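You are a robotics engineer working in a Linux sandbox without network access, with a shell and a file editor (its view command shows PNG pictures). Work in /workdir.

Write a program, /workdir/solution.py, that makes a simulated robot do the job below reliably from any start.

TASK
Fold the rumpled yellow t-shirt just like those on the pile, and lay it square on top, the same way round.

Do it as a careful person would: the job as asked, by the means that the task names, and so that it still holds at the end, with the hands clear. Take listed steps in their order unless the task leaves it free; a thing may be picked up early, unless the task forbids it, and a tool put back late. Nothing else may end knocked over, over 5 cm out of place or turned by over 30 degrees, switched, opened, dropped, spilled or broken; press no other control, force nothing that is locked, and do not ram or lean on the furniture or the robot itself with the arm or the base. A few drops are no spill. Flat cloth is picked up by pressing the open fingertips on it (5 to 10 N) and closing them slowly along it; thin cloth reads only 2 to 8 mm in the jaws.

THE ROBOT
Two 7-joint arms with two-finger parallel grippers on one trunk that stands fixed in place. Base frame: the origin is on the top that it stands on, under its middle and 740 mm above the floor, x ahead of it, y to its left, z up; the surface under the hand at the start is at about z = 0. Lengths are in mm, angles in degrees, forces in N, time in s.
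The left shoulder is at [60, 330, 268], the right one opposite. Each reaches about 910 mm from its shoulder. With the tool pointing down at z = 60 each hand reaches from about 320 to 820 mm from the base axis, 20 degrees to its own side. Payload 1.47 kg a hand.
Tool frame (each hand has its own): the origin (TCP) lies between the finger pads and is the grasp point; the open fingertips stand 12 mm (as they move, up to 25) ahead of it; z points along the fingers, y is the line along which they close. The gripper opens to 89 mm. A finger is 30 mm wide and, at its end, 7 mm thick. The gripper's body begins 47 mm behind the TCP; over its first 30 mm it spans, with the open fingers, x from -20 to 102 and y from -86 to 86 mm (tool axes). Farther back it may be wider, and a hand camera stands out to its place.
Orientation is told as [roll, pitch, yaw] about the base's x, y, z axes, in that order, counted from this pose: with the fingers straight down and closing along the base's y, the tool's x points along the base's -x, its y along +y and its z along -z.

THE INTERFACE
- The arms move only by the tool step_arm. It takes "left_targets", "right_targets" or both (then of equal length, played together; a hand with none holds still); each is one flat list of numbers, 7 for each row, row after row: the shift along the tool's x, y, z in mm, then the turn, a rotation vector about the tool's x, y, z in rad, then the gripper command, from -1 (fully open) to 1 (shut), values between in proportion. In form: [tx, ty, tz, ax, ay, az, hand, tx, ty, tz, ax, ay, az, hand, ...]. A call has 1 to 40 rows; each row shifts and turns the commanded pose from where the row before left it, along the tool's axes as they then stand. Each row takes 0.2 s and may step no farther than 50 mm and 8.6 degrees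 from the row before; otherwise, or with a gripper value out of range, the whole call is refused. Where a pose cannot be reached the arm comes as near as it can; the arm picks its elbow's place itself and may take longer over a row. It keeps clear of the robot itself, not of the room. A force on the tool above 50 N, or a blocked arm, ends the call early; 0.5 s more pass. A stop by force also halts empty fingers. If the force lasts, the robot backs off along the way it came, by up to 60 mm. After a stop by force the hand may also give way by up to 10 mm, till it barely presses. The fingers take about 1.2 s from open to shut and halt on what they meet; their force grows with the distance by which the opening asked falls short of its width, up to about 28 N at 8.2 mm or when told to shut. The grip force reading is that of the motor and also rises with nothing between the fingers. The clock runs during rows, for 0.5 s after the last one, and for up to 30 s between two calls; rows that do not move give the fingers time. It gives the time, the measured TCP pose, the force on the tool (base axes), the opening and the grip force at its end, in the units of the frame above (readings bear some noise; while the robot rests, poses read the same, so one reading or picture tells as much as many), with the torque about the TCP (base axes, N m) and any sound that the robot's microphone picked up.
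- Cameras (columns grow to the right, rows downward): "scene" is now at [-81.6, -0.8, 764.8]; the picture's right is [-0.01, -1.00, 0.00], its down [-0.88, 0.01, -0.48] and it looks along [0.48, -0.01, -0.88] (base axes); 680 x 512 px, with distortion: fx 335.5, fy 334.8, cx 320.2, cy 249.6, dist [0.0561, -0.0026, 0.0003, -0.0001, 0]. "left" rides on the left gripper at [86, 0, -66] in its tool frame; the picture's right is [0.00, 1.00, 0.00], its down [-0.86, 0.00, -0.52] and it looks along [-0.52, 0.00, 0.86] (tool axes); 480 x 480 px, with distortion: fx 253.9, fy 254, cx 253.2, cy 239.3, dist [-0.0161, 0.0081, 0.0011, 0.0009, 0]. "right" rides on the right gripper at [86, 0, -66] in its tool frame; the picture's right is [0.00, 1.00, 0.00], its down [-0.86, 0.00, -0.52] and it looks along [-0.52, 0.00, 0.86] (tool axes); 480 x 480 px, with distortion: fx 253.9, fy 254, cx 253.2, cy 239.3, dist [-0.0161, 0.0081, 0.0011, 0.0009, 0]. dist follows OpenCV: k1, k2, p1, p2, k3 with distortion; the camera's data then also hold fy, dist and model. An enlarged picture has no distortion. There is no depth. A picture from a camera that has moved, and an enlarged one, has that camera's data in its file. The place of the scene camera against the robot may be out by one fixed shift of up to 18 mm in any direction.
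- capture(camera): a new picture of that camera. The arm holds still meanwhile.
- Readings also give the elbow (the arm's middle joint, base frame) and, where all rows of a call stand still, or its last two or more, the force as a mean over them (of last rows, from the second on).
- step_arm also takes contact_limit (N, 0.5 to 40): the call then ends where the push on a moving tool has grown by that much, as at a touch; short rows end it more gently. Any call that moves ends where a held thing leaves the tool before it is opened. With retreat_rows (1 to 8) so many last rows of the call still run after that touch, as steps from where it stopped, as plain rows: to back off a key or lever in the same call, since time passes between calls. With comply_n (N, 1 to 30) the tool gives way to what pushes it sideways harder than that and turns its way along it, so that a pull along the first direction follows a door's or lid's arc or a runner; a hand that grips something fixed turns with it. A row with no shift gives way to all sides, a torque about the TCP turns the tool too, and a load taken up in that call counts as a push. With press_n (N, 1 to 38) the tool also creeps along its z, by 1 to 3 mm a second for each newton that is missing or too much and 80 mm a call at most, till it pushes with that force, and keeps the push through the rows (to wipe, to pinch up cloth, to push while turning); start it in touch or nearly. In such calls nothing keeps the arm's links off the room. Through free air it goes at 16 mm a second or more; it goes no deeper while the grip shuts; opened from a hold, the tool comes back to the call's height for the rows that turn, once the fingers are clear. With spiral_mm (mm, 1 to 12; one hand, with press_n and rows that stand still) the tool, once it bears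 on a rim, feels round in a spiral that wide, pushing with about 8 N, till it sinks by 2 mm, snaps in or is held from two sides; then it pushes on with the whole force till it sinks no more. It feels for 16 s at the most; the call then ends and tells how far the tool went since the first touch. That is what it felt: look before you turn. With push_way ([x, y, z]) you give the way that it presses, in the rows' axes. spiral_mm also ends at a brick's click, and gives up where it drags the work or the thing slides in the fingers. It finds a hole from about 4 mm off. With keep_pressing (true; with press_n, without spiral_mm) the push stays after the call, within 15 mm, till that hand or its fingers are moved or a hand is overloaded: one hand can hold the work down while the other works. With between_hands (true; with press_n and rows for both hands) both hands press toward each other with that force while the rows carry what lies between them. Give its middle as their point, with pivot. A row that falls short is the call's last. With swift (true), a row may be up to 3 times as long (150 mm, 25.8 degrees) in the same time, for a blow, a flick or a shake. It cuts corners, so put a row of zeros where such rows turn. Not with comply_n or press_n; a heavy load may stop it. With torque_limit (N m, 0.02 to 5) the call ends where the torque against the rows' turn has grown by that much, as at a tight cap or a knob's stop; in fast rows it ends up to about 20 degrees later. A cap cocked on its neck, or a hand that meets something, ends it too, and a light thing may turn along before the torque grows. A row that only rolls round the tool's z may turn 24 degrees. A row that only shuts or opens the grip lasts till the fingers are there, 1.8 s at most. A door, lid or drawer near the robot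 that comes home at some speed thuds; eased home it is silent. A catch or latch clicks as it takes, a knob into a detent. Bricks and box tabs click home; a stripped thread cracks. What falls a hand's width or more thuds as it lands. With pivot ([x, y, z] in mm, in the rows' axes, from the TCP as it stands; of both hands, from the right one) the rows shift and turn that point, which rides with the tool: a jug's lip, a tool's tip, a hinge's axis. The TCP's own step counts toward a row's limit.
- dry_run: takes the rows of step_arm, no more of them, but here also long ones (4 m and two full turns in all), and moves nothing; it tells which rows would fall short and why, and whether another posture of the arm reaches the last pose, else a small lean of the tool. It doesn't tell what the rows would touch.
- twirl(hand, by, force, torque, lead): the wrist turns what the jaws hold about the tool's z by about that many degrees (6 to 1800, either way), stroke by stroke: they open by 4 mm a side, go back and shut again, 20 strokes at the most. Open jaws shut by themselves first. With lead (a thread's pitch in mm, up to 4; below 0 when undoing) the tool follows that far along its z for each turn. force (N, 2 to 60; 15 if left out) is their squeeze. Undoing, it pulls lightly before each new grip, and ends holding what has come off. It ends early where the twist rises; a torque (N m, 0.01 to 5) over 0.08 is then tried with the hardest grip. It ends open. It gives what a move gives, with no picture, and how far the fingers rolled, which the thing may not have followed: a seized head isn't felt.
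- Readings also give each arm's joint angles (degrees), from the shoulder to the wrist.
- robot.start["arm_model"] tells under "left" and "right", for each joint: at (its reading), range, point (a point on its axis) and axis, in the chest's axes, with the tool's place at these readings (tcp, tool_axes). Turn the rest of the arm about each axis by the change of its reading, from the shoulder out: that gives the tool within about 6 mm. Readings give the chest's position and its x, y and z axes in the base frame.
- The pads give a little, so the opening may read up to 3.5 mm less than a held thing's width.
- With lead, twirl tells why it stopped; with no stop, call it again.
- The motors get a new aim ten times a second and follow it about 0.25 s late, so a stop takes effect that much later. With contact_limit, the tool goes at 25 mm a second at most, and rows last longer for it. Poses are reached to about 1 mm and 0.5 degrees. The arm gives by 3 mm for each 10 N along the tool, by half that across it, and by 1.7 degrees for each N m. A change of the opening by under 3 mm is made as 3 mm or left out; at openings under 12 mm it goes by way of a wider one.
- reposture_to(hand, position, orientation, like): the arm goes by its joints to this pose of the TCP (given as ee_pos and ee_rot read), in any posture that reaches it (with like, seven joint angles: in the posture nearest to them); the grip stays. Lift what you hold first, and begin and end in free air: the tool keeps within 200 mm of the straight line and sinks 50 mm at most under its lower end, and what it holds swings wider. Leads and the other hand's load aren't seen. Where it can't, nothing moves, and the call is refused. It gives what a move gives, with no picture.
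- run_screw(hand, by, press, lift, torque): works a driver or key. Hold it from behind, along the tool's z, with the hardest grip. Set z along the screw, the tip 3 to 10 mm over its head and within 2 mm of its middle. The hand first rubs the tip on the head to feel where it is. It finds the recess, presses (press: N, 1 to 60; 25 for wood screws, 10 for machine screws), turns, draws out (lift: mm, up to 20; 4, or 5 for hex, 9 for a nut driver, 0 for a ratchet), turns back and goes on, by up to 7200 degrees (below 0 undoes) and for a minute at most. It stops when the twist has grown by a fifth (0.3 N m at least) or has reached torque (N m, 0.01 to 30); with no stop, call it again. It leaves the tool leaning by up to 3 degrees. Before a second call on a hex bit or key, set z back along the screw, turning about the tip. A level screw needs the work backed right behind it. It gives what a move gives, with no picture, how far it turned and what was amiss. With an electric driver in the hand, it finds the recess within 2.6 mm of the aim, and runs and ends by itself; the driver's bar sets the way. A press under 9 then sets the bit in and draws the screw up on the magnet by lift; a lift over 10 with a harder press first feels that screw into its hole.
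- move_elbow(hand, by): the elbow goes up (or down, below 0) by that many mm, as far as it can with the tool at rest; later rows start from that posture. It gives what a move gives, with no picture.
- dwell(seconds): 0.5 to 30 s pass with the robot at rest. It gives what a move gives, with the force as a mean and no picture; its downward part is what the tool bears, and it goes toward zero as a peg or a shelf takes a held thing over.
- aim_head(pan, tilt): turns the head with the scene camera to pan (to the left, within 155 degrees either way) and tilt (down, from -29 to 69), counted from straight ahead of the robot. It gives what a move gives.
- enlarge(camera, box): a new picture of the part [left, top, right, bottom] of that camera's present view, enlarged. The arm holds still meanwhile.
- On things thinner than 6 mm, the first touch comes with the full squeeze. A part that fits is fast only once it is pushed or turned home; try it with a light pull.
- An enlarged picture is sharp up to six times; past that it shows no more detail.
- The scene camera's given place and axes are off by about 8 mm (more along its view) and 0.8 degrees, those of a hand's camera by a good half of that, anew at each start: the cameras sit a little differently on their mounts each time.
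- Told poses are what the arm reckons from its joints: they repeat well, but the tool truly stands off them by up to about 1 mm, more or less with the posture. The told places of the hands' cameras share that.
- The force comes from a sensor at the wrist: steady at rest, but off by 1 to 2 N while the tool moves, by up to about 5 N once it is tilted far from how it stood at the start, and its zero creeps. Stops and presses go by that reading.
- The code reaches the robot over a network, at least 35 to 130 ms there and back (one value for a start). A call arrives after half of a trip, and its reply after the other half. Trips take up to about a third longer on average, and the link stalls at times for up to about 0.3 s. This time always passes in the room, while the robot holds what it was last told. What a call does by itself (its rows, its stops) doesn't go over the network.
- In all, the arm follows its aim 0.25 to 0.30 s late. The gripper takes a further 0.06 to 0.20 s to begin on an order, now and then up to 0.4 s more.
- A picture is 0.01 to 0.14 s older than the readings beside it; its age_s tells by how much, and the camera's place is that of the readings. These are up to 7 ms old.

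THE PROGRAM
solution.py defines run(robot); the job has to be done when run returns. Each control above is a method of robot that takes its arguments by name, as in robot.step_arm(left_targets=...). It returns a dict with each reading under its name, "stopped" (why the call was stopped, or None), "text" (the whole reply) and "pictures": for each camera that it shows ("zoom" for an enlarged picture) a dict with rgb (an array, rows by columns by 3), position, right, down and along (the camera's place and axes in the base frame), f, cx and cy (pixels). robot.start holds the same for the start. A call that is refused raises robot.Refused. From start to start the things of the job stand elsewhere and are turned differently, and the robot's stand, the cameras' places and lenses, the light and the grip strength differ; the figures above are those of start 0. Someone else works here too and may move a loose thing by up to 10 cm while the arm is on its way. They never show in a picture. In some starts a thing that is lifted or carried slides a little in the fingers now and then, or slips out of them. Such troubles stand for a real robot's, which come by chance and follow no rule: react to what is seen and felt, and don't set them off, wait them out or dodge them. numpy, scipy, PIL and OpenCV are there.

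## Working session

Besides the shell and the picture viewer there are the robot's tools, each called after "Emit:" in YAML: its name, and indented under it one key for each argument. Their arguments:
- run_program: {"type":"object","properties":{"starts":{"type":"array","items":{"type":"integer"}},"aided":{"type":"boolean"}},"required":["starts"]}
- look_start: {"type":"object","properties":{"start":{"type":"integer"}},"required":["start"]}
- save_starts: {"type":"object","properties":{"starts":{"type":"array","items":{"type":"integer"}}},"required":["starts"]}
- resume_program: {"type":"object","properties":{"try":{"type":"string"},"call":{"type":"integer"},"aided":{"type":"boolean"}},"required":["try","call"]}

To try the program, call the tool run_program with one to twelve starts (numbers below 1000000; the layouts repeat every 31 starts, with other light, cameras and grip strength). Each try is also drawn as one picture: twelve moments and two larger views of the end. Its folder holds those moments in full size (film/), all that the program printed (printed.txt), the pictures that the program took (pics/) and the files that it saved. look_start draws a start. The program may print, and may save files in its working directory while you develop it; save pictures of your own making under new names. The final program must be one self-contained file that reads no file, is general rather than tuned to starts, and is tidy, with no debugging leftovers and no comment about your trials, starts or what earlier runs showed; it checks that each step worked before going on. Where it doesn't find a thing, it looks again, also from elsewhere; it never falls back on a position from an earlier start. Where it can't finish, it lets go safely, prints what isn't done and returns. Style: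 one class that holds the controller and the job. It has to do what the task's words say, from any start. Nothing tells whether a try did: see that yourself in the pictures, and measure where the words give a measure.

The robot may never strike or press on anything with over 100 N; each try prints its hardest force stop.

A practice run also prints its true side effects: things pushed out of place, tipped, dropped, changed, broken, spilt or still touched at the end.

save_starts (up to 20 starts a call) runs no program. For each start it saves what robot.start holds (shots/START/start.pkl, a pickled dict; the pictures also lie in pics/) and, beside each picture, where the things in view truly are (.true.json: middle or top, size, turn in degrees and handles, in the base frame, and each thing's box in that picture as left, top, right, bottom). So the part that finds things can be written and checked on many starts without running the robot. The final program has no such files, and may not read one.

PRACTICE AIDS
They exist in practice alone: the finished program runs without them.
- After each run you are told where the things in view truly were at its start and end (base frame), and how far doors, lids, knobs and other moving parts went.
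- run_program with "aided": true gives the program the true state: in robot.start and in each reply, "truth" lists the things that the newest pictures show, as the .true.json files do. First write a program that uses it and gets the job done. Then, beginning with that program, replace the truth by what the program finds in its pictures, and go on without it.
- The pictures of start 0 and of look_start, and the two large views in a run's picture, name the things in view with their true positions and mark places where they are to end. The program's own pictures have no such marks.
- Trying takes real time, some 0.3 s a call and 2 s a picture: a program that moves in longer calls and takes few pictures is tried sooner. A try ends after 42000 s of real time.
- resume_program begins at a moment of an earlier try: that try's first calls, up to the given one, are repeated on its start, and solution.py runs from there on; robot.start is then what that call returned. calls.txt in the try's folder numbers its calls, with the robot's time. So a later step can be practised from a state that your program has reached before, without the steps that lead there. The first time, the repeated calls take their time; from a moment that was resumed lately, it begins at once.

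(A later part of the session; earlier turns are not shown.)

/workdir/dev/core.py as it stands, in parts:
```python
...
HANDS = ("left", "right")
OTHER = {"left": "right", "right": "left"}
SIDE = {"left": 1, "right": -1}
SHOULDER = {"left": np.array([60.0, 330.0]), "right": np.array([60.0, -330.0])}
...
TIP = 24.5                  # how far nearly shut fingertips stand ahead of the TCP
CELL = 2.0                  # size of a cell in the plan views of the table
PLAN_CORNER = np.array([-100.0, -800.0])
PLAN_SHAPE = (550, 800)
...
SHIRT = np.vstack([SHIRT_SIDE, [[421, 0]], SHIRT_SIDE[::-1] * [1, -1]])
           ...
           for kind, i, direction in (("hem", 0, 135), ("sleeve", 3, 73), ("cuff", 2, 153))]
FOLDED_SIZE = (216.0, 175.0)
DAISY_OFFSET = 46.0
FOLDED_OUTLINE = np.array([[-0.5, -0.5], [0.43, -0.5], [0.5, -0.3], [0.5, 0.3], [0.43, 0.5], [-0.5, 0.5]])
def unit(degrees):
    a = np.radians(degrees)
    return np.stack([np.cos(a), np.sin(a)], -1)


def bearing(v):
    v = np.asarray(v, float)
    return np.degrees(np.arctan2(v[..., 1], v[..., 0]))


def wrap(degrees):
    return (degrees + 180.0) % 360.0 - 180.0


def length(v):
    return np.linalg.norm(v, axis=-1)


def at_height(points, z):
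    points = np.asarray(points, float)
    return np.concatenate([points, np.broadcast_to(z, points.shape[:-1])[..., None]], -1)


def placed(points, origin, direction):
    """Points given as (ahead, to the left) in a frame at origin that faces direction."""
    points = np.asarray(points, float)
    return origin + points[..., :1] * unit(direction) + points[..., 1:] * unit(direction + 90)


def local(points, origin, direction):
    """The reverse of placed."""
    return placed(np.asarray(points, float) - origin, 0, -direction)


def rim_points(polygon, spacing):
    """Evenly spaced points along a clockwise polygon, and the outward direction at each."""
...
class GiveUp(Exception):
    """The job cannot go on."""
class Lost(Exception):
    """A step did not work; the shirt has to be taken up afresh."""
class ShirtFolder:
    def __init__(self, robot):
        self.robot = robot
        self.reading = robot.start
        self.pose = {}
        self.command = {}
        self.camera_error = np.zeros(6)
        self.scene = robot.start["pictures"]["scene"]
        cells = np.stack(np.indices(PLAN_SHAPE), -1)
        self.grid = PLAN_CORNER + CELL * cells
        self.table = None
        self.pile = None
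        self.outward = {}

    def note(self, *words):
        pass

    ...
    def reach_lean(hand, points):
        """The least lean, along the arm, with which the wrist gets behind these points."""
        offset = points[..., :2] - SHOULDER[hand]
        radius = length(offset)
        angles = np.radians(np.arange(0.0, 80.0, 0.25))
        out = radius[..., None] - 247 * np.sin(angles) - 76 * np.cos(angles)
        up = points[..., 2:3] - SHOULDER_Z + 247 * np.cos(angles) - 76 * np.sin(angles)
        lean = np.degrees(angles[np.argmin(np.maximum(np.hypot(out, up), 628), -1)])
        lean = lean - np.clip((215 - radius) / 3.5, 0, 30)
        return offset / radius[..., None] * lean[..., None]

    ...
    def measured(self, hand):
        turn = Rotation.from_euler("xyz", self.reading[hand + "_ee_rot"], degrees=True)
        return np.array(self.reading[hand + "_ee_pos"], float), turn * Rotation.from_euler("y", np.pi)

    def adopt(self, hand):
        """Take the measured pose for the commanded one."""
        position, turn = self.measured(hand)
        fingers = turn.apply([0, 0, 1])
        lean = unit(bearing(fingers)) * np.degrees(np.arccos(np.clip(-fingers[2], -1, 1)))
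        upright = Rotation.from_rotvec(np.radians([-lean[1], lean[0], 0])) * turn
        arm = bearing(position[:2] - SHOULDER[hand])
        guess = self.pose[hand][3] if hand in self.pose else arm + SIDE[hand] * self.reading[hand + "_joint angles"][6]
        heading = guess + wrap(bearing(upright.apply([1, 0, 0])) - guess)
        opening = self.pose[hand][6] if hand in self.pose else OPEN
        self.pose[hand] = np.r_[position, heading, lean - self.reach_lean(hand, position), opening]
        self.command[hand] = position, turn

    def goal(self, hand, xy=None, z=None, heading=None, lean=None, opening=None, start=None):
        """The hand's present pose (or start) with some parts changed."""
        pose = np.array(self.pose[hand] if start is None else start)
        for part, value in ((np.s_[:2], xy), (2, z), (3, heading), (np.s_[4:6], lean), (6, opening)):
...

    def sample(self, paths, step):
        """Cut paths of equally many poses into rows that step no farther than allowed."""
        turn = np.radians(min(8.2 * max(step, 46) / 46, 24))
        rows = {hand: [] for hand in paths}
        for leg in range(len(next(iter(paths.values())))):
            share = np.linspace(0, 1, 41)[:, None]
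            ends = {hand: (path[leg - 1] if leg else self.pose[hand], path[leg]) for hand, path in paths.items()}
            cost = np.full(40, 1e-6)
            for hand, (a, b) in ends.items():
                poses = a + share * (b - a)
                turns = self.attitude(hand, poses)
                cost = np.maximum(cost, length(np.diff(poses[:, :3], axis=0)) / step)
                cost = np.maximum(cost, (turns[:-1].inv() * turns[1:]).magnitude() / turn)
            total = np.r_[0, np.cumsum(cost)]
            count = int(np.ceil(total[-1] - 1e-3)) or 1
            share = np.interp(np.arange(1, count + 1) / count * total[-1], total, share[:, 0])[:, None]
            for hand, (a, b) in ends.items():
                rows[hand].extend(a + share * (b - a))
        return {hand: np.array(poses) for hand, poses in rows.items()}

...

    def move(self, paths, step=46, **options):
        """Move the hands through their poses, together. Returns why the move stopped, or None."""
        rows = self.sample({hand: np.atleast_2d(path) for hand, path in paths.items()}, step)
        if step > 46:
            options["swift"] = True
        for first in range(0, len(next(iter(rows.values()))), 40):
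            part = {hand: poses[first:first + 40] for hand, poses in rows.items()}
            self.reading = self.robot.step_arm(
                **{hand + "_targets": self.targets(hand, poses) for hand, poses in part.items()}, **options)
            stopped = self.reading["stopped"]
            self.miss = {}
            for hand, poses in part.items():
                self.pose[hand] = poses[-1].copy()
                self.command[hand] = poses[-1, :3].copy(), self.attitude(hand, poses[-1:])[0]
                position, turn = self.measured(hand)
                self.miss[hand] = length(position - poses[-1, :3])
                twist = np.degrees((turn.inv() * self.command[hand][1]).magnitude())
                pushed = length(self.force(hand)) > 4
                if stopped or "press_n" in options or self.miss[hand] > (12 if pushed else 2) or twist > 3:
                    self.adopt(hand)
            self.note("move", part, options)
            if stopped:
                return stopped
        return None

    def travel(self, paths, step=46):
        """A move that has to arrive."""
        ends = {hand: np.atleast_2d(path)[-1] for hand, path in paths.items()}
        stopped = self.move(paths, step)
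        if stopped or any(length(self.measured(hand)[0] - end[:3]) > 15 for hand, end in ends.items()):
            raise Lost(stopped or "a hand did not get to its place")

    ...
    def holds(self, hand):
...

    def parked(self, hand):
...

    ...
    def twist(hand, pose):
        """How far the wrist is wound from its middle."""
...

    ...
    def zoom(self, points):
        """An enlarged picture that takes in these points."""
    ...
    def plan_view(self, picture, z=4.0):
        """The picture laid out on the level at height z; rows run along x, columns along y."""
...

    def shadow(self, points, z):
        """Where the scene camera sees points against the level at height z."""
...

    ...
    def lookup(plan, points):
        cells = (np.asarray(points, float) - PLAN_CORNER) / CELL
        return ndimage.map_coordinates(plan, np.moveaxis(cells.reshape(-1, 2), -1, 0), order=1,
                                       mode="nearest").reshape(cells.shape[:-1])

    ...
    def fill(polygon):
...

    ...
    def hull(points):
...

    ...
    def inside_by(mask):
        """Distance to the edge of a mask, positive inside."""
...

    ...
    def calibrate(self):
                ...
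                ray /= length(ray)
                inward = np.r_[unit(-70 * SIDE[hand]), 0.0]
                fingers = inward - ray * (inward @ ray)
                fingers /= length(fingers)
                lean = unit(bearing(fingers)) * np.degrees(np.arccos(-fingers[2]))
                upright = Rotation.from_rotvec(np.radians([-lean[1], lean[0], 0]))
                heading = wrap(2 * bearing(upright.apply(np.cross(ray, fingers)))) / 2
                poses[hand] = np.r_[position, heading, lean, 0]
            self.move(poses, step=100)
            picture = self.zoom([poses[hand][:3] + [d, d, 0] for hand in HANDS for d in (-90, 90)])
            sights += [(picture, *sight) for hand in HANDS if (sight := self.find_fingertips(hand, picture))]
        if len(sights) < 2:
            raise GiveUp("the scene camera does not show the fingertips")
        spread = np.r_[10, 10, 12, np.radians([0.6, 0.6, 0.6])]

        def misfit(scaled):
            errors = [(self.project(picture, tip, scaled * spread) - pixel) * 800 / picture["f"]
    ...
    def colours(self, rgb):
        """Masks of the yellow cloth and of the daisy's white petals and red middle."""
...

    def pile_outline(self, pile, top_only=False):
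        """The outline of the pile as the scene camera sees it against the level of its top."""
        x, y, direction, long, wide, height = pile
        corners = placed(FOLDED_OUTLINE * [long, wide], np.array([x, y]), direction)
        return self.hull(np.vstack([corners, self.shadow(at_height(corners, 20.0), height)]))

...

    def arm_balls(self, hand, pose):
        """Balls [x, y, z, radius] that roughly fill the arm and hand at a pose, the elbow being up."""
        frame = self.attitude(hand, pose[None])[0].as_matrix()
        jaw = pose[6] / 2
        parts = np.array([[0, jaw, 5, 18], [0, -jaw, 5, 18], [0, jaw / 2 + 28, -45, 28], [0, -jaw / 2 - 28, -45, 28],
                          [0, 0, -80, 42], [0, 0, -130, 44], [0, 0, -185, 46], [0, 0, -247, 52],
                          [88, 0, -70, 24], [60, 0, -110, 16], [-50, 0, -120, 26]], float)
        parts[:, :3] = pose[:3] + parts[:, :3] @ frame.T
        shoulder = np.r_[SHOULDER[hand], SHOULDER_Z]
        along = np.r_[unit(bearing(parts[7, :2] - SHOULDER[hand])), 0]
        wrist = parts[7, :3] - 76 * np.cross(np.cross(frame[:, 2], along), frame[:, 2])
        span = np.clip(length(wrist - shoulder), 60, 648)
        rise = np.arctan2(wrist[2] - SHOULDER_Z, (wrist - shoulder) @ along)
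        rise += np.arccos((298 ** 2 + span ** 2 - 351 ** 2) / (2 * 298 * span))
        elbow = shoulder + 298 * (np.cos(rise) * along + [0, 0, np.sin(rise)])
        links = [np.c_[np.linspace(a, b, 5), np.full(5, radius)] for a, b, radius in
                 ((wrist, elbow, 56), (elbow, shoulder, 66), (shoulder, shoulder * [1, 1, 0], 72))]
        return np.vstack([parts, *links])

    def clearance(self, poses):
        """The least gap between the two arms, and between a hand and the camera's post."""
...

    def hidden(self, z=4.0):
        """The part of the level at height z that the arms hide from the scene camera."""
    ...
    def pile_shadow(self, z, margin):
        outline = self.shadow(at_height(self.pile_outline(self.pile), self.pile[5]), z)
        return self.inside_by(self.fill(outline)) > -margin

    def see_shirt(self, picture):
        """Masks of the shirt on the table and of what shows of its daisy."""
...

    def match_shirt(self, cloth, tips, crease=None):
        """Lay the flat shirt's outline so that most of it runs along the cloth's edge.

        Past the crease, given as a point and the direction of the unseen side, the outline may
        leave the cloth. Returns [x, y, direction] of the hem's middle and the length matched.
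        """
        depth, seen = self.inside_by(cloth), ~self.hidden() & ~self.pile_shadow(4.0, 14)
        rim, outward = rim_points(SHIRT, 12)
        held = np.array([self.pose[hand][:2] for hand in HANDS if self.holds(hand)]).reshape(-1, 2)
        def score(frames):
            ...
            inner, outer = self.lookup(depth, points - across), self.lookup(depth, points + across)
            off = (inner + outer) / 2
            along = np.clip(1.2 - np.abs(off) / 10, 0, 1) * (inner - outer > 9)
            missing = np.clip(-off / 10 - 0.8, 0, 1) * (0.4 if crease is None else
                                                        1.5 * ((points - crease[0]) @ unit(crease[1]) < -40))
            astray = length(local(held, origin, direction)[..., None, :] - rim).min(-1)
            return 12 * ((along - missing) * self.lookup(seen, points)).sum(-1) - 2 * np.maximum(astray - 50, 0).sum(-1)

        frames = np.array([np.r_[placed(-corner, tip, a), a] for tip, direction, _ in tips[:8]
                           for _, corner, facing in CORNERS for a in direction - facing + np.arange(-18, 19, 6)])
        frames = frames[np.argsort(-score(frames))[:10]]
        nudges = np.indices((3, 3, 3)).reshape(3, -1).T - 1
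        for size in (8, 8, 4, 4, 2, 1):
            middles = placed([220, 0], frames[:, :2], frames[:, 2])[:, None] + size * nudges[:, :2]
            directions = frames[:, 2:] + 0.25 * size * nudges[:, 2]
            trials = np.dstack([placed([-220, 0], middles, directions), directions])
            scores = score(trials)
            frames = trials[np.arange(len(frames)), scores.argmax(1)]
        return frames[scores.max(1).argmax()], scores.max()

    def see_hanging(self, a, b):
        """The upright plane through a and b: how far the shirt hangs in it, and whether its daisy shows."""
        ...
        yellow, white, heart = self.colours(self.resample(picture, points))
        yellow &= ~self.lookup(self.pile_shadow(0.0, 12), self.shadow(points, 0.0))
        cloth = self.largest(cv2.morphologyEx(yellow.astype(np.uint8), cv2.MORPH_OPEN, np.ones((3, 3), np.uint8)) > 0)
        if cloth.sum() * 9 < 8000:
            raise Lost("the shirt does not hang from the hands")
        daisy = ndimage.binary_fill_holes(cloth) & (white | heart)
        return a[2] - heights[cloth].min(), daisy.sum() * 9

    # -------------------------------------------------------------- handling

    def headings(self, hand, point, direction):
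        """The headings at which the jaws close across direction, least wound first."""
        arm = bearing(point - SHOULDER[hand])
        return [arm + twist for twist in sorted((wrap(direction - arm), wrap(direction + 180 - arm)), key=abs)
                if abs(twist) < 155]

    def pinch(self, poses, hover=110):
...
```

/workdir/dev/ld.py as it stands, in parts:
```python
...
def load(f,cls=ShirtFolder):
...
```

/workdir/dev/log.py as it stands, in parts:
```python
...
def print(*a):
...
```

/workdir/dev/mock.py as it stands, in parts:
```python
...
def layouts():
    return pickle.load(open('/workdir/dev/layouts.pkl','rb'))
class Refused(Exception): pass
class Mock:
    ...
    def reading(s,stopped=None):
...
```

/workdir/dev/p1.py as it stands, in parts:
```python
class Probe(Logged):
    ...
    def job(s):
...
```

View /tmp/a.png

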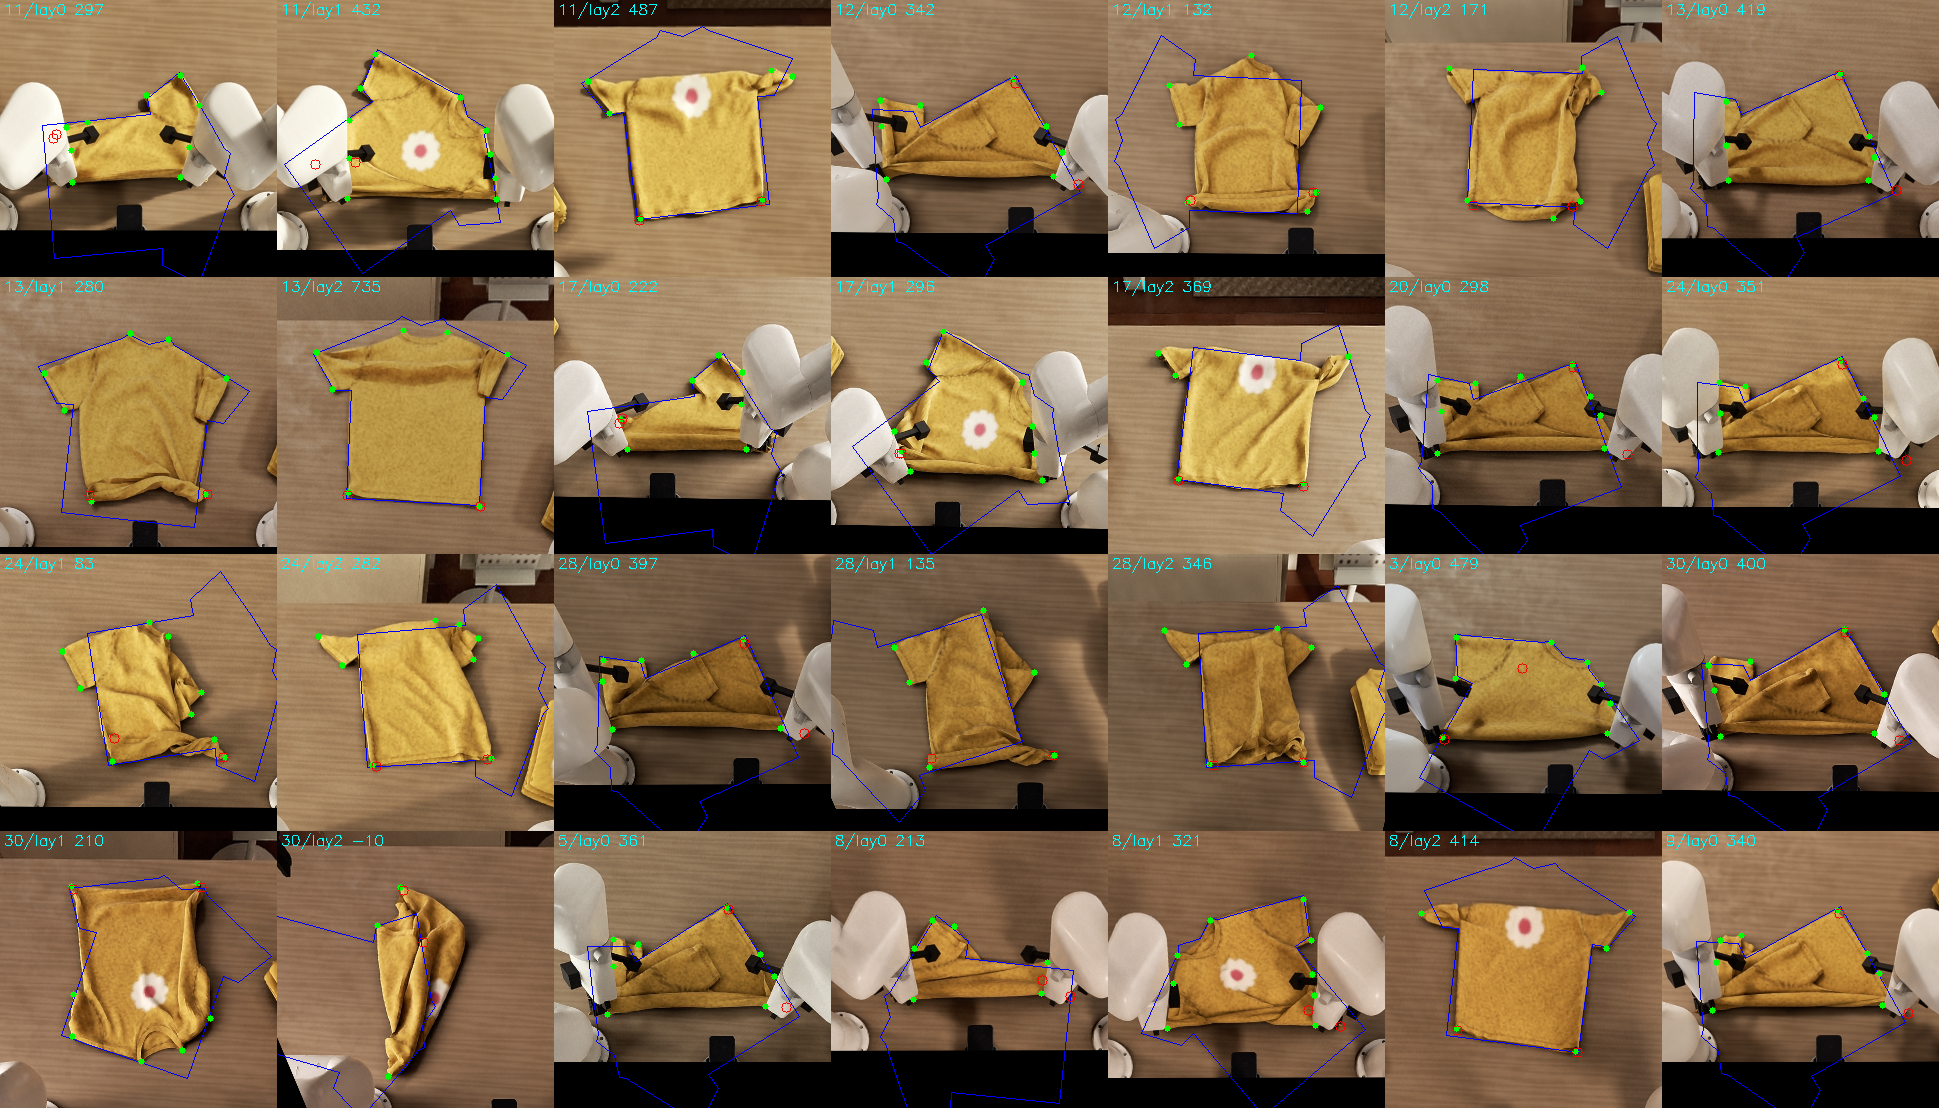

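```bash
cd /workdir/dev; python3 - <<'E'
s=open('core.py').read()

# ---- small changes in the base
s=s.replace("lean = lean - np.clip((215 - radius) / 3.5, 0, 30)","lean = lean - np.clip(0.45 * (190 - radius), 0, 35)")
s=s.replace('''        turn = np.radians(min(8.2 * max(step, 46) / 46, 24))
        rows = {hand: [] for hand in paths}
        for leg in range(len(next(iter(paths.values())))):
''','''        rows = {hand: [] for hand in paths}
        for leg, step in enumerate(np.broadcast_to(steps, len(next(iter(paths.values()))))):
            turn = np.radians(min(8.2 * max(step, 46) / 46, 24))
''').replace("def sample(self, paths, step):","def sample(self, paths, steps):")
s=s.replace('''    def move(self, paths, step=46, **options):
        """Move the hands through their poses, together. Returns why the move stopped, or None."""
        rows = self.sample({hand: np.atleast_2d(path) for hand, path in paths.items()}, step)
        if step > 46:
''','''    def move(self, paths, steps=46, **options):
        """Move the hands through their poses, together. Returns why the move stopped, or None.

        The steps are the length of a row, for all legs of the paths or for each.
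        """
        rows = self.sample({hand: np.atleast_2d(path) for hand, path in paths.items()}, steps)
        if np.max(steps) > 46:
''')
s=s.replace("def travel(self, paths, step=46):","def travel(self, paths, steps=46):").replace("stopped = self.move(paths, step)","stopped = self.move(paths, steps)").replace("self.move(poses, step=100)","self.move(poses, 110)")
s=s.replace("        self.outward = {}\n","        self.outward = {}\n        self.room = self.clear = None\n        self.ease, self.aloft = {}, {}\n")

# ---- pile with fixed size
a=s.index("    def pile_outline("); b=s.index("    def arm_balls(")
s=s[:a]+'''    def pile_outline(self, pile):
        """The outline of the pile as the scene camera sees it against the level of its top."""
        x, y, direction, height = pile
        corners = placed(FOLDED_OUTLINE * FOLDED_SIZE, np.array([x, y]), direction)
        return self.hull(np.vstack([corners, self.shadow(at_height(corners, 8.0), height)]))

    def find_daisies(self, white, heart):
        labels, _ = ndimage.label(heart & (self.table > 0))
        found = []
        for label in np.flatnonzero(np.bincount(labels.ravel())[1:] * CELL ** 2 > 300) + 1:
            daisy = self.grid[labels == label].mean(0)
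            if self.lookup(white, daisy + 30 * unit(np.arange(0, 360, 10))).mean() > 0.7:
                found.append(daisy)
        return found

    def find_pile(self, picture, height):
        """The pile as [x, y, direction of the collar, height], or None."""
        yellow, white, heart = self.colours(self.plan_view(picture, height))
        best, best_quality = None, 0.45
        for daisy in self.find_daisies(white, heart):
            cloth = cv2.GaussianBlur((yellow | (length(self.grid - daisy) < 56)).astype(np.float32), (0, 0), 1.2)

            def contrast(place, margin):
                outline = self.pile_outline(np.r_[place, height])
                rim, outward = rim_points(outline[::-1], 8)
                across = margin * unit(outward)
                step = self.lookup(cloth, rim - across) - self.lookup(cloth, rim + across)
                return step.mean() - 0.01 * length(placed([-DAISY_OFFSET, 0], place[:2], place[2]) - daisy)

            place = max((np.r_[daisy + DAISY_OFFSET * unit(a), a] for a in range(0, 360, 5)),
                        key=lambda guess: contrast(guess, 9))
            for margin in (7, 4):
                place = optimize.minimize(lambda guess: -contrast(guess, margin), place, method="Nelder-Mead", options={
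                    "initial_simplex": place + np.vstack([np.zeros(3), np.diag([4, 4, 3])]),
                    "xatol": 0.4, "fatol": 0.002}).x
            quality = contrast(place, 10)
            self.note("pile", np.round(place, 1), round(quality, 2), "daisy", daisy.round())
            if quality > best_quality:
                best, best_quality = np.r_[place, height], quality
        return best

'''+s[b:]
s=s.replace("self.pile[5]","self.pile[3]")
s=s.replace('''        return ndimage.map_coordinates(plan, np.moveaxis(cells.reshape(-1, 2), -1, 0), order=1,
''','''        return ndimage.map_coordinates(plan, cells.reshape(-1, 2).T, output=float, order=1,
''')

# ---- matcher with a guess
s=s.replace("def match_shirt(self, cloth, tips, crease=None):","def match_shirt(self, cloth, guesses, crease=None):")
s=s.replace('''        frames = np.array([np.r_[placed(-corner, tip, a), a] for tip, direction, _ in tips[:8]
                           for _, corner, facing in CORNERS for a in direction - facing + np.arange(-18, 19, 6)])
        frames = frames[np.argsort(-score(frames))[:10]]
''','''        frames = np.array(guesses, float)
        frames = frames[np.argsort(-score(frames))[:10]]
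''')
a=s.index("    # -------------------------------------------------------------- handling")
s=s[:a]+open('job.py').read() if False else s[:a]
open('core.py','w').write(s)
E
cat > job.py <<'E'
    def look(self, around):
        """Masks of the shirt and its daisy, from a picture that takes in the given points of the table."""
        around = np.asarray(around, float).reshape(-1, 2)
        corners = np.vstack([around + 70 * np.array(way) for way in ((1, 1), (1, -1), (-1, 1), (-1, -1))])
        picture = self.zoom(at_height(corners, 0.0))
        cloth, daisy = self.see_shirt(picture)
        self.note("look", picture)
        if cloth.sum() * CELL ** 2 < 12000:
            raise Lost("the shirt is not in sight")
        return cloth, daisy

    # -------------------------------------------------------------- planning

    def map_room(self):
        """Maps of how much room there is for cloth and for each hand, on the table and high above it."""
        footprint = placed(FOLDED_OUTLINE * PILE_SIZE, self.pile[:2], self.pile[2])
        from_pile = -self.inside_by(self.fill(footprint))
        from_post = length(self.grid - [30, 0])
        radius = {hand: length(self.grid - SHOULDER[hand]) for hand in HANDS}
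        self.clear = np.minimum.reduce([from_pile - 25, from_post - 75, radius["left"] - 80, radius["right"] - 80])
        self.room = np.minimum.reduce([self.clear, self.table, -self.inside_by(self.pile_shadow(4.0, 25))])
        for hand in HANDS:
            robot = np.minimum(radius[OTHER[hand]] - 220, from_post - 140)
            self.aloft[hand] = np.minimum.reduce([robot, radius[hand] - 150, 740 - radius[hand]])
            self.ease[hand] = np.minimum.reduce([robot, radius[hand] - 165, 705 - radius[hand],
                                                 from_pile - 60, self.table - 20])

    def best_place(self, directions, margins):
        """The frame [x, y, direction] that leaves the most room, and the least of its margins.

        margins(at) lists the margins, where at(map, points) is the map's least value at points of the frame.
        """
        origins = self.grid[100:420:6, 200:601:6].reshape(-1, 2)
        best = None
        for direction in directions:
            def at(plan, points):
                cells = np.round((placed(points, origins[:, None], direction) - PLAN_CORNER) / CELL).astype(int)
                return plan[np.clip(cells[..., 0], 0, PLAN_SHAPE[0] - 1), np.clip(cells[..., 1], 0, PLAN_SHAPE[1] - 1)].min(-1)

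            values = np.array(margins(at))
            cost = (np.maximum(45 - values, 0) ** 2 + 4 * np.minimum(values, 0) ** 2).sum(0)
            cost += 0.01 * origins[:, 1] ** 2 + 0.5 * wrap(direction - np.median(directions)) ** 2
            i = np.argmin(cost)
            if best is None or cost[i] < best[0]:
                best = cost[i], np.r_[origins[i], direction], values[:, i].min()
        self.note("place", best[1], round(best[2]))
        return best[1:]

    def place_to_draw(self, hand):
        """Where one hand can drag the hanging shirt out, from the frame's origin along its direction."""
        return self.best_place(90 * SIDE[hand] + np.arange(-45, 46, 15), lambda at: [
            at(self.room, [[x, y] for x in (-30, 100, 250) for y in (-110, 110)]),
            at(self.aloft[hand], [[0, 0], [330, 0]]) - 110, at(self.ease[OTHER[hand]], [[60, -60], [60, 60]]) - 40])[0]

    def place_to_drape(self, width, drop):
        """Where the hands can lay the stretched shirt out ahead of themselves."""
        side = width / 2
        return self.best_place(np.arange(-40, 41, 10), lambda at: [
            at(self.room, [[x, y] for x in (0, 0.4 * drop, 0.8 * drop) for y in (-side, 0, side)] + [[drop, 0]]),
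            *(at(self.ease[hand], [[0, side * SIDE[hand]]]) - 30 for hand in HANDS),
            *(at(self.ease[hand], [[drop - 20, 0]]) for hand in HANDS),
            *(at(self.aloft[hand], [[drop + 50, side * SIDE[hand]]]) for hand in HANDS)])[0]

    def place_to_fold(self, collar_far):
        """Where the flat shirt can be laid and folded, with its collar towards or away from the robot."""
        def margins(at):
            values = [at(self.room, rim_points(SHIRT, 70)[0]), at(self.room, SHIRT),
                      at(self.clear, [[470, t] for t in (-190, -90, 0, 90, 190)]) + 20]
            for hand in HANDS:
                side = SIDE[hand] if collar_far else -SIDE[hand]
                values += [at(self.ease[hand], [[14, 145 * side], [14, 80 * side], [395, 80 * side]]),
                           at(self.aloft[hand], [[LAY_WAY, 145 * side]]),
                           np.maximum(*(np.minimum(at(self.ease[near], [[14, 145 * side], [14, 60 * side]]),
                                                   at(self.ease[OTHER[near]], [[335, 235 * side], [335, -20 * side]]))
                                        for near in HANDS))]
            return values + [at(self.ease[self.carrier()], [[215, 0]])]

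        return self.best_place((0 if collar_far else 180) + np.arange(-48, 49, 8), margins)

    def carrier(self):
        """The hand that reaches both ends of the pile best."""
        ends = placed([[-95, 0], [135, 0]], self.pile[:2], self.pile[2])
        return min(HANDS, key=lambda hand: length(ends - SHOULDER[hand]).max())

    # -------------------------------------------------------------- handling

    def headings(self, hand, point, direction):
        """The headings at which the jaws close across direction and both fingertips meet the table."""
        arm = bearing(point - SHOULDER[hand])
        lean = length(self.reach_lean(hand, np.r_[point, TIP]))
        slack = np.degrees(np.arcsin(min(1, 5 / max(lean, 1))))
        twists = wrap(direction - arm + np.array([0, 180]))
        twists += np.clip(wrap(2 * twists) / 2, -slack, slack) - wrap(2 * twists) / 2
        return [arm + twist for twist in twists if abs(twist) < TWIST + 5]

    def facing(self, hand, point, direction, start=None):
        """The heading, reached by the shorter turn, at which the held corner points in direction."""
        heading = (self.pose[hand] if start is None else start)[3]
        arm = bearing(np.asarray(point) - SHOULDER[hand])
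        return np.clip(heading + wrap(direction - self.outward[hand] - heading), arm - TWIST, arm + TWIST)

    def grips(self, hand, tip, direction, inset=20, leans=(0,)):
        """The poses in which a hand can pinch a corner that points in direction."""
        point = tip - inset * unit(direction)
        return [np.r_[point + (TIP * np.sin(np.radians(lean))) * unit(direction), TIP + 8, heading,
                      -lean * unit(direction), 50]
                for heading in self.headings(hand, point, direction) for lean in leans]

    def choose(self, options):
        """From each hand's possible paths, those that keep the arms apart and the wrists least wound."""
        def cost(paths):
            stages = [dict(zip(options, poses)) for poses in zip(*paths)]
            wound = max(abs(self.twist(hand, pose)) for stage in stages for hand, pose in stage.items())
            turned = max(abs(path[0][3] - self.pose[hand][3]) for hand, path in zip(options, paths))
            gap = min(self.clearance(stage) for stage in stages)
            reach = min(self.lookup(self.ease[hand], path[i][:2]) for hand, path in zip(options, paths) for i in (0, -1))
            return (0.3 * wound + 0.1 * turned + 8 * max(wound - TWIST, 0) + 5 * max(25 - gap, 0) + 4 * max(20 - reach, 0)
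                    + sum(length(path[0][4:6]) for path in paths))

        choices = [(cost(paths), dict(zip(options, paths))) for paths in itertools.product(*options.values())]
        return min(choices, key=lambda choice: choice[0], default=(np.inf, None))

    def pinch(self, poses, hover=110):
        """Set the open fingertips on the cloth, press, and close them along it."""
        paths = {}
        for hand, pose in poses.items():
            above = self.goal(hand, z=hover, start=pose)
            paths[hand] = [self.clear_of_cloth(hand, hover), above, above, self.goal(hand, z=pose[2] + 12, start=pose), pose]
        self.travel(paths, [70, 110, 46, 46, 15])
        self.close(poses)
        if not all(self.holds(hand) for hand in poses):
            raise Lost("a pinch caught nothing")

    def clear_of_cloth(self, hand, z):
        """The pose at which a hand is at least at height z, and no nearer to its arm's base than is safe there."""
        offset = self.pose[hand][:2] - SHOULDER[hand]
        point = SHOULDER[hand] + offset * max(1, 175 / length(offset))
        return self.goal(hand, point, max(z, self.pose[hand][2]))

    def close(self, hands):
        for attempt in range(3):
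            rows = {hand: [self.goal(hand, opening=share * self.pose[hand][6]) for share in self.closing] for hand in hands}
            if not self.move(rows, press_n=7):
                break
            for hand in hands:
                self.pose[hand][6] = self.reading[hand + "_gripper_width"]
        for hand in hands:
            self.pose[hand][6] = 0

    closing = (1, 1, 0.5, 0, 0)

    def check_hold(self, hands=HANDS):
        if not all(self.holds(hand) for hand in hands):
            raise Lost("the shirt slipped out of the fingers")

    def release(self, hands=HANDS, opening=45):
        self.move({hand: self.goal(hand, opening=opening) for hand in hands})

    def park(self, hands=HANDS):
        self.move({hand: [self.clear_of_cloth(hand, self.pose[hand][2] + 70 if self.pose[hand][2] < 200 else 0),
                          self.parked(hand)] for hand in hands}, [46, 110])

    # ------------------------------------------------------------- spreading

    def take_corners(self, corners, line=90):
        """Pinch a corner (tip, direction) with each given hand, so that it can be turned away from the other hand."""
        options = {}
        for hand, (tip, direction) in corners.items():
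            turn = wrap(line + 90 * SIDE[hand] - 90 - direction)
            options[hand] = [[pose, self.goal(hand, [420, 150 * SIDE[hand]], 400, pose[3] + turn, (0, 0), start=pose)]
                             for pose in self.grips(hand, tip, direction, leans=(0, 20))]
        cost, paths = self.choose(options)
        self.note("take", {hand: np.round(path[0]).tolist() for hand, path in paths.items()}, round(cost))
        for hand, path in paths.items():
            self.outward[hand] = corners[hand][1] - path[0][3]
        self.pinch({hand: path[0] for hand, path in paths.items()})

    def draw_out(self, cloth):
        """Hang the shirt from its sharpest tip, drag its lower end over the table and pinch that too."""
        tips = [tip for tip in self.tips(cloth) if max(self.lookup(self.ease[hand], tip[0]) for hand in HANDS) > -40]
        if not tips:
            raise GiveUp("the shirt is out of reach")
        tip, direction, _ = tips[0]
        hand = self.first_hand(tip)
        other = OTHER[hand]
        self.take_corners({hand: (tip, direction)})
        start, way = np.split(self.place_to_draw(hand), [2])
        way = way[0]
        self.travel({hand: [self.clear_of_cloth(hand, 240), self.goal(hand, start, 560, self.facing(hand, start, way), (0, 0))]}, 70)
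        self.check_hold([hand])
        end = start + 330 * unit(way)
        self.travel({hand: [self.goal(hand, start + 15 * unit(way), 490), self.goal(hand, end, 250)]}, 36)
        self.check_hold([hand])
        cloth, _ = self.look(placed([[-80, -140], [-80, 140], [330, -140], [330, 140]], start, way))
        tip, direction, _ = min(self.tips(cloth), key=lambda tip: tip[0] @ unit(way) + 0.3 * tip[2])
        self.take_corners({other: (tip, direction)})

    def first_hand(self, tip):
        return max(HANDS, key=lambda hand: self.lookup(self.ease[hand], tip))

    def pair(self, middle, z, line, width, splay=0, start=None):
        """Poses of both hands, width apart on a line that runs from the right hand to the left."""
        poses = {}
        for hand in HANDS:
            point, last = middle + SIDE[hand] * width / 2 * unit(line), start and start[hand]
            heading = self.facing(hand, point, line - 90 + SIDE[hand] * (90 + splay), last)
            poses[hand] = self.goal(hand, point, z, heading, (0, 0))
        return poses

    def span(self):
        return length(self.measured("left")[0] - self.measured("right")[0])

    def hold_up(self):
        """Lift the shirt by both hands and draw it taut. Returns how far it hangs and whether its daisy shows."""
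        width = max(self.span() - 15, 190)
        middle, line = placed([200, 0], self.stage[:2], self.stage[2]), self.stage[2] + 90
        top = self.pair(middle, 500, line, width)
        self.travel({hand: [self.clear_of_cloth(hand, 90), top[hand]] for hand in HANDS}, [46, 75])
        self.check_hold()
        self.move(self.pair(middle, 500, line, 560), 5, contact_limit=2.5)
        self.check_hold()
        drop, daisy = self.see_hanging(self.pose["left"][:3], self.pose["right"][:3])
        self.note("hanging", round(self.span()), drop, daisy)
        return drop, daisy > 600

    def lay(self, frame, line, drop, way, splay):
        """Drag the hanging shirt down over the table, so that it trails from the frame's origin along its direction."""
        width = self.span() - 5
        ahead = self.pair(placed([way, 0], frame[:2], frame[2]), drop + 20, line, width)
        near = self.pair(placed([35, 0], frame[:2], frame[2]), TIP + 22, line, width, splay, ahead)
        last = self.pair(frame[:2], TIP + 10, line, width, splay, near)
        self.travel({hand: [ahead[hand], ahead[hand], near[hand], last[hand]] for hand in HANDS}, [60, 46, 38, 20])
        self.check_hold()

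    def drape(self, drop):
        """Lay the stretched shirt out and take a better corner. Returns the hands that then hold a hem corner."""
        width, drop = self.span(), np.clip(drop, 240, 450)
        frame = self.place_to_drape(width, drop - 30)
        self.lay(frame, frame[2] + 90, drop, drop + 40, 20)
        cloth, _ = self.look(placed([[x, y] for x in (0, drop) for y in (-260, 260)], frame[:2], frame[2]))
        tips = [tip for tip in self.tips(cloth) if local(tip[0], frame[:2], frame[2])[0] > 90
                and not self.lookup(self.hidden(), tip[0] + 10 * unit(tip[1]))]
        if not tips:
            raise Lost("no corner of the shirt lies free")
        guesses = [np.r_[placed(-corner, tip, a), a] for tip, direction, _ in tips[:6]
                   for _, corner, facing in CORNERS for a in direction - facing + np.arange(-18, 19, 6)]
        shirt, matched = self.match_shirt(cloth, guesses, (frame[:2], frame[2] + 180))
        free = {"hem": [], "sleeve": [], "cuff": []}
        for kind, corner, facing in CORNERS if matched > 180 else ():
            free[kind] += [tip[:2] for tip in tips if length(placed(corner, shirt[:2], shirt[2]) - tip[0]) < 30
                           and abs(wrap(shirt[2] + facing - tip[1])) < 35][:1]
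        height = {hand: local(self.pose[hand][:2], shirt[:2], shirt[2])[0] for hand in HANDS}
        self.note("match", shirt.round(), round(matched), {k: len(v) for k, v in free.items()}, height)
        return free, height, tips

    def spread(self):
        """Lay the shirt out flat on its face. Returns its frame."""
        self.draw_out(self.look(self.table_points())[0])
        on_hem = set()
        for _ in range(7):
            drop, face_near = self.hold_up()
            if len(on_hem) == 2:
                return self.lay_flat(face_near)
            free, height, tips = self.drape(drop)
            if len(free["hem"]) == 2:
                corners = dict(zip(HANDS, sorted(free["hem"], key=lambda corner: -corner[0][1])))
                on_hem = set(HANDS)
            elif free["hem"]:
                hand = OTHER[on_hem.pop()] if on_hem else min(HANDS, key=height.get)
                corners = {hand: free["hem"][0]}
                on_hem = set(HANDS) if height[OTHER[hand]] < 110 and self.clean else {hand}
            else:
                farthest = max(tips, key=lambda tip: min(length(tip[0] - self.pose[hand][:2]) for hand in HANDS))
                corners = {min(HANDS, key=height.get): (free["sleeve"] or [farthest[:2]])[0]}
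                on_hem = set()
            self.release(corners)
            self.take_corners(corners)
        raise Lost("the shirt's hem did not come free")
E
cat > t4.py <<'E'
import pickle,numpy as np,time,runpy
src=open('/workdir/dev/core.py').read().replace('FOLDED_SIZE =','PILE_SIZE = (229.0, 189.0)\nLAY_WAY=470\nTWIST=150\nFOLDED_SIZE =',1)+open('/workdir/dev/job.py').read()
exec(src)
L=pickle.load(open('/workdir/dev/layouts.pkl','rb'))
class R: pass
for k in range(31):
    r=R(); r.start={'pictures':{'scene':{'position':np.array([-70,0,775.])}}}
    s=ShirtFolder(r); s.table=s.inside_by(s.fill(L[k]['table'])); s.table=np.full(PLAN_SHAPE,500.)
    T=np.array(L[k]['table']); c=T.mean(0)
    for a,b in zip(T,np.roll(T,-1,0)):
        n=unit(bearing(b-a)+90); n*=np.sign(n@(a-c)); s.table=np.minimum(s.table,(a-s.grid)@n)
    s.pile=np.r_[L[k]['pile'],55]; t=time.time(); s.map_room(); t1=time.time()
    A,B=s.place_to_fold(True),s.place_to_fold(False); t2=time.time()
    print(k,s.carrier()[0],'far',A[0].astype(int),round(A[1]),'near',B[0].astype(int),round(B[1]),'drape',s.place_to_drape(455,260).astype(int),'draw',s.place_to_draw('left').astype(int),s.place_to_draw('right').astype(int))
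print(t1-t,t2-t1)
E
python3 t4.py
```

```text
0 r far [232 116 -16] 19 near [568 -76 140] -4 drape [316 212 -20] draw [376  -4  90] [412 140 -75]
1 r far [172 -40  24] -18 near [544  56 188] -16 drape [208  68 -20] draw [316 -40  75] [376 128 -75]
2 r far [208  80  -8] -12 near [556 -16 148] -19 drape [268 200 -10] draw [376  -4  90] [ 424  128 -105]
3 r far [208  32  -8] 20 near [640  56 180] 14 drape [304 116   0] draw [376  -4  90] [364  68 -90]
4 r far [232 140 -16] -1 near [568 -16 148] -19 drape [316 224 -20] draw [376  -4  90] [ 412  152 -105]
5 r far [220  20  -8] 27 near [652  68 180] 14 drape [304 128   0] draw [376  -4  90] [508  44 -90]
6 r far [184 -28  24] -1 near [556  56 188] -6 drape [244  68 -10] draw [364 -28  90] [364 116 -90]
7 r far [244 104  -8] 12 near [568 -16 148] -19 drape [316 200 -20] draw [376  -4  90] [ 412  140 -105]
8 l far [244  -4   0] 49 near [652  -4 180] 51 drape [280  -4   0] draw [376  -4  90] [376  -4 -90]
9 r far [220 -52  16] 35 near [640  32 180] 22 drape [304  80   0] draw [376  -4  90] [424  44 -90]
10 l far [ 172 -220   48] -35 near [556  -4 212] -22 drape [ 244 -112   10] draw [352 -76  90] [364  -4 -90]
11 l far [244  -4   0] 49 near [664 -28 180] 44 drape [364 -40   0] draw [448  -4  90] [376  -4 -90]
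12 r far [220  32  -8] 29 near [652  92 180] -2 drape [268 140 -10] draw [376  -4  90] [364 104 -90]
13 r far [232  -4   0] 38 near [652  32 180] 45 drape [352  44   0] draw [376  -4  90] [460  -4 -90]
14 r far [148  -4  16] -20 near [556  44 180] -25 drape [280 188 -10] draw [376  -4  90] [388 152 -90]
15 l far [184  20 -16] 8 near [580  -4 180] 9 drape [328 -28   0] draw [376  -4  90] [376  -4 -90]
16 r far [196  32 -16] 18 near [616   8 180] 18 drape [292  20   0] draw [376  -4  90] [376  -4 -90]
17 l far [220  44 -16] 32 near [640 -28 180] 28 drape [304 -76   0] draw [424 -40  90] [376  -4 -90]
18 r far [148   8   0] -9 near [568  20 180] -4 drape [256  92 -10] draw [376  -4  90] [364  68 -90]
19 r far [172 116  -8] -57 near [184  56 164] -24 drape [256 248 -10] draw [412  -4  90] [ 388  176 -105]
20 r far [220  -4   0] 32 near [652  68 180] 9 drape [256  80 -10] draw [376  -4  90] [364  56 -90]
21 r far [172  -4  16] -11 near [556  -4 148] -19 drape [280 200 -10] draw [376  -4  90] [388 164 -90]
22 r far [196  32  -8] 11 near [628  80 180] -6 drape [268 116 -10] draw [376  -4  90] [352  80 -90]
23 l far [ 256 -184    8] 10 near [640 -88 188] -47 drape [ 268 -220   10] draw [ 424 -160   90] [400  -4 -90]
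24 r far [208 -40  16] 33 near [628  20 180] 25 drape [364  44   0] draw [376  -4  90] [472  -4 -90]
25 r far [256  92  -8] 12 near [580 -16 148] -29 drape [280 188 -10] draw [376  -4  90] [388 152 -90]
26 r far [148  -4   0] -5 near [568  -4 180] 13 drape [280  -4   0] draw [376  -4  90] [376  -4 -90]
27 r far [220 200   0] -45 near [208  68 172] -36 drape [268 308 -20] draw [364  92  90] [364 236 -90]
28 r far [244   8   8] 21 near [664  80 180] 5 drape [292 128   0] draw [376  -4  90] [448  92 -90]
29 r far [220 236  -8] -34 near [208 -76 188] -32 drape [256 224 -10] draw [376  20  90] [376 200 -90]
30 r far [220 -16   8] 27 near [640  68 180] 11 drape [304 116 -10] draw [376  -4  90] [388  80 -90]
0.12862133979797363 0.4449043273925781
```

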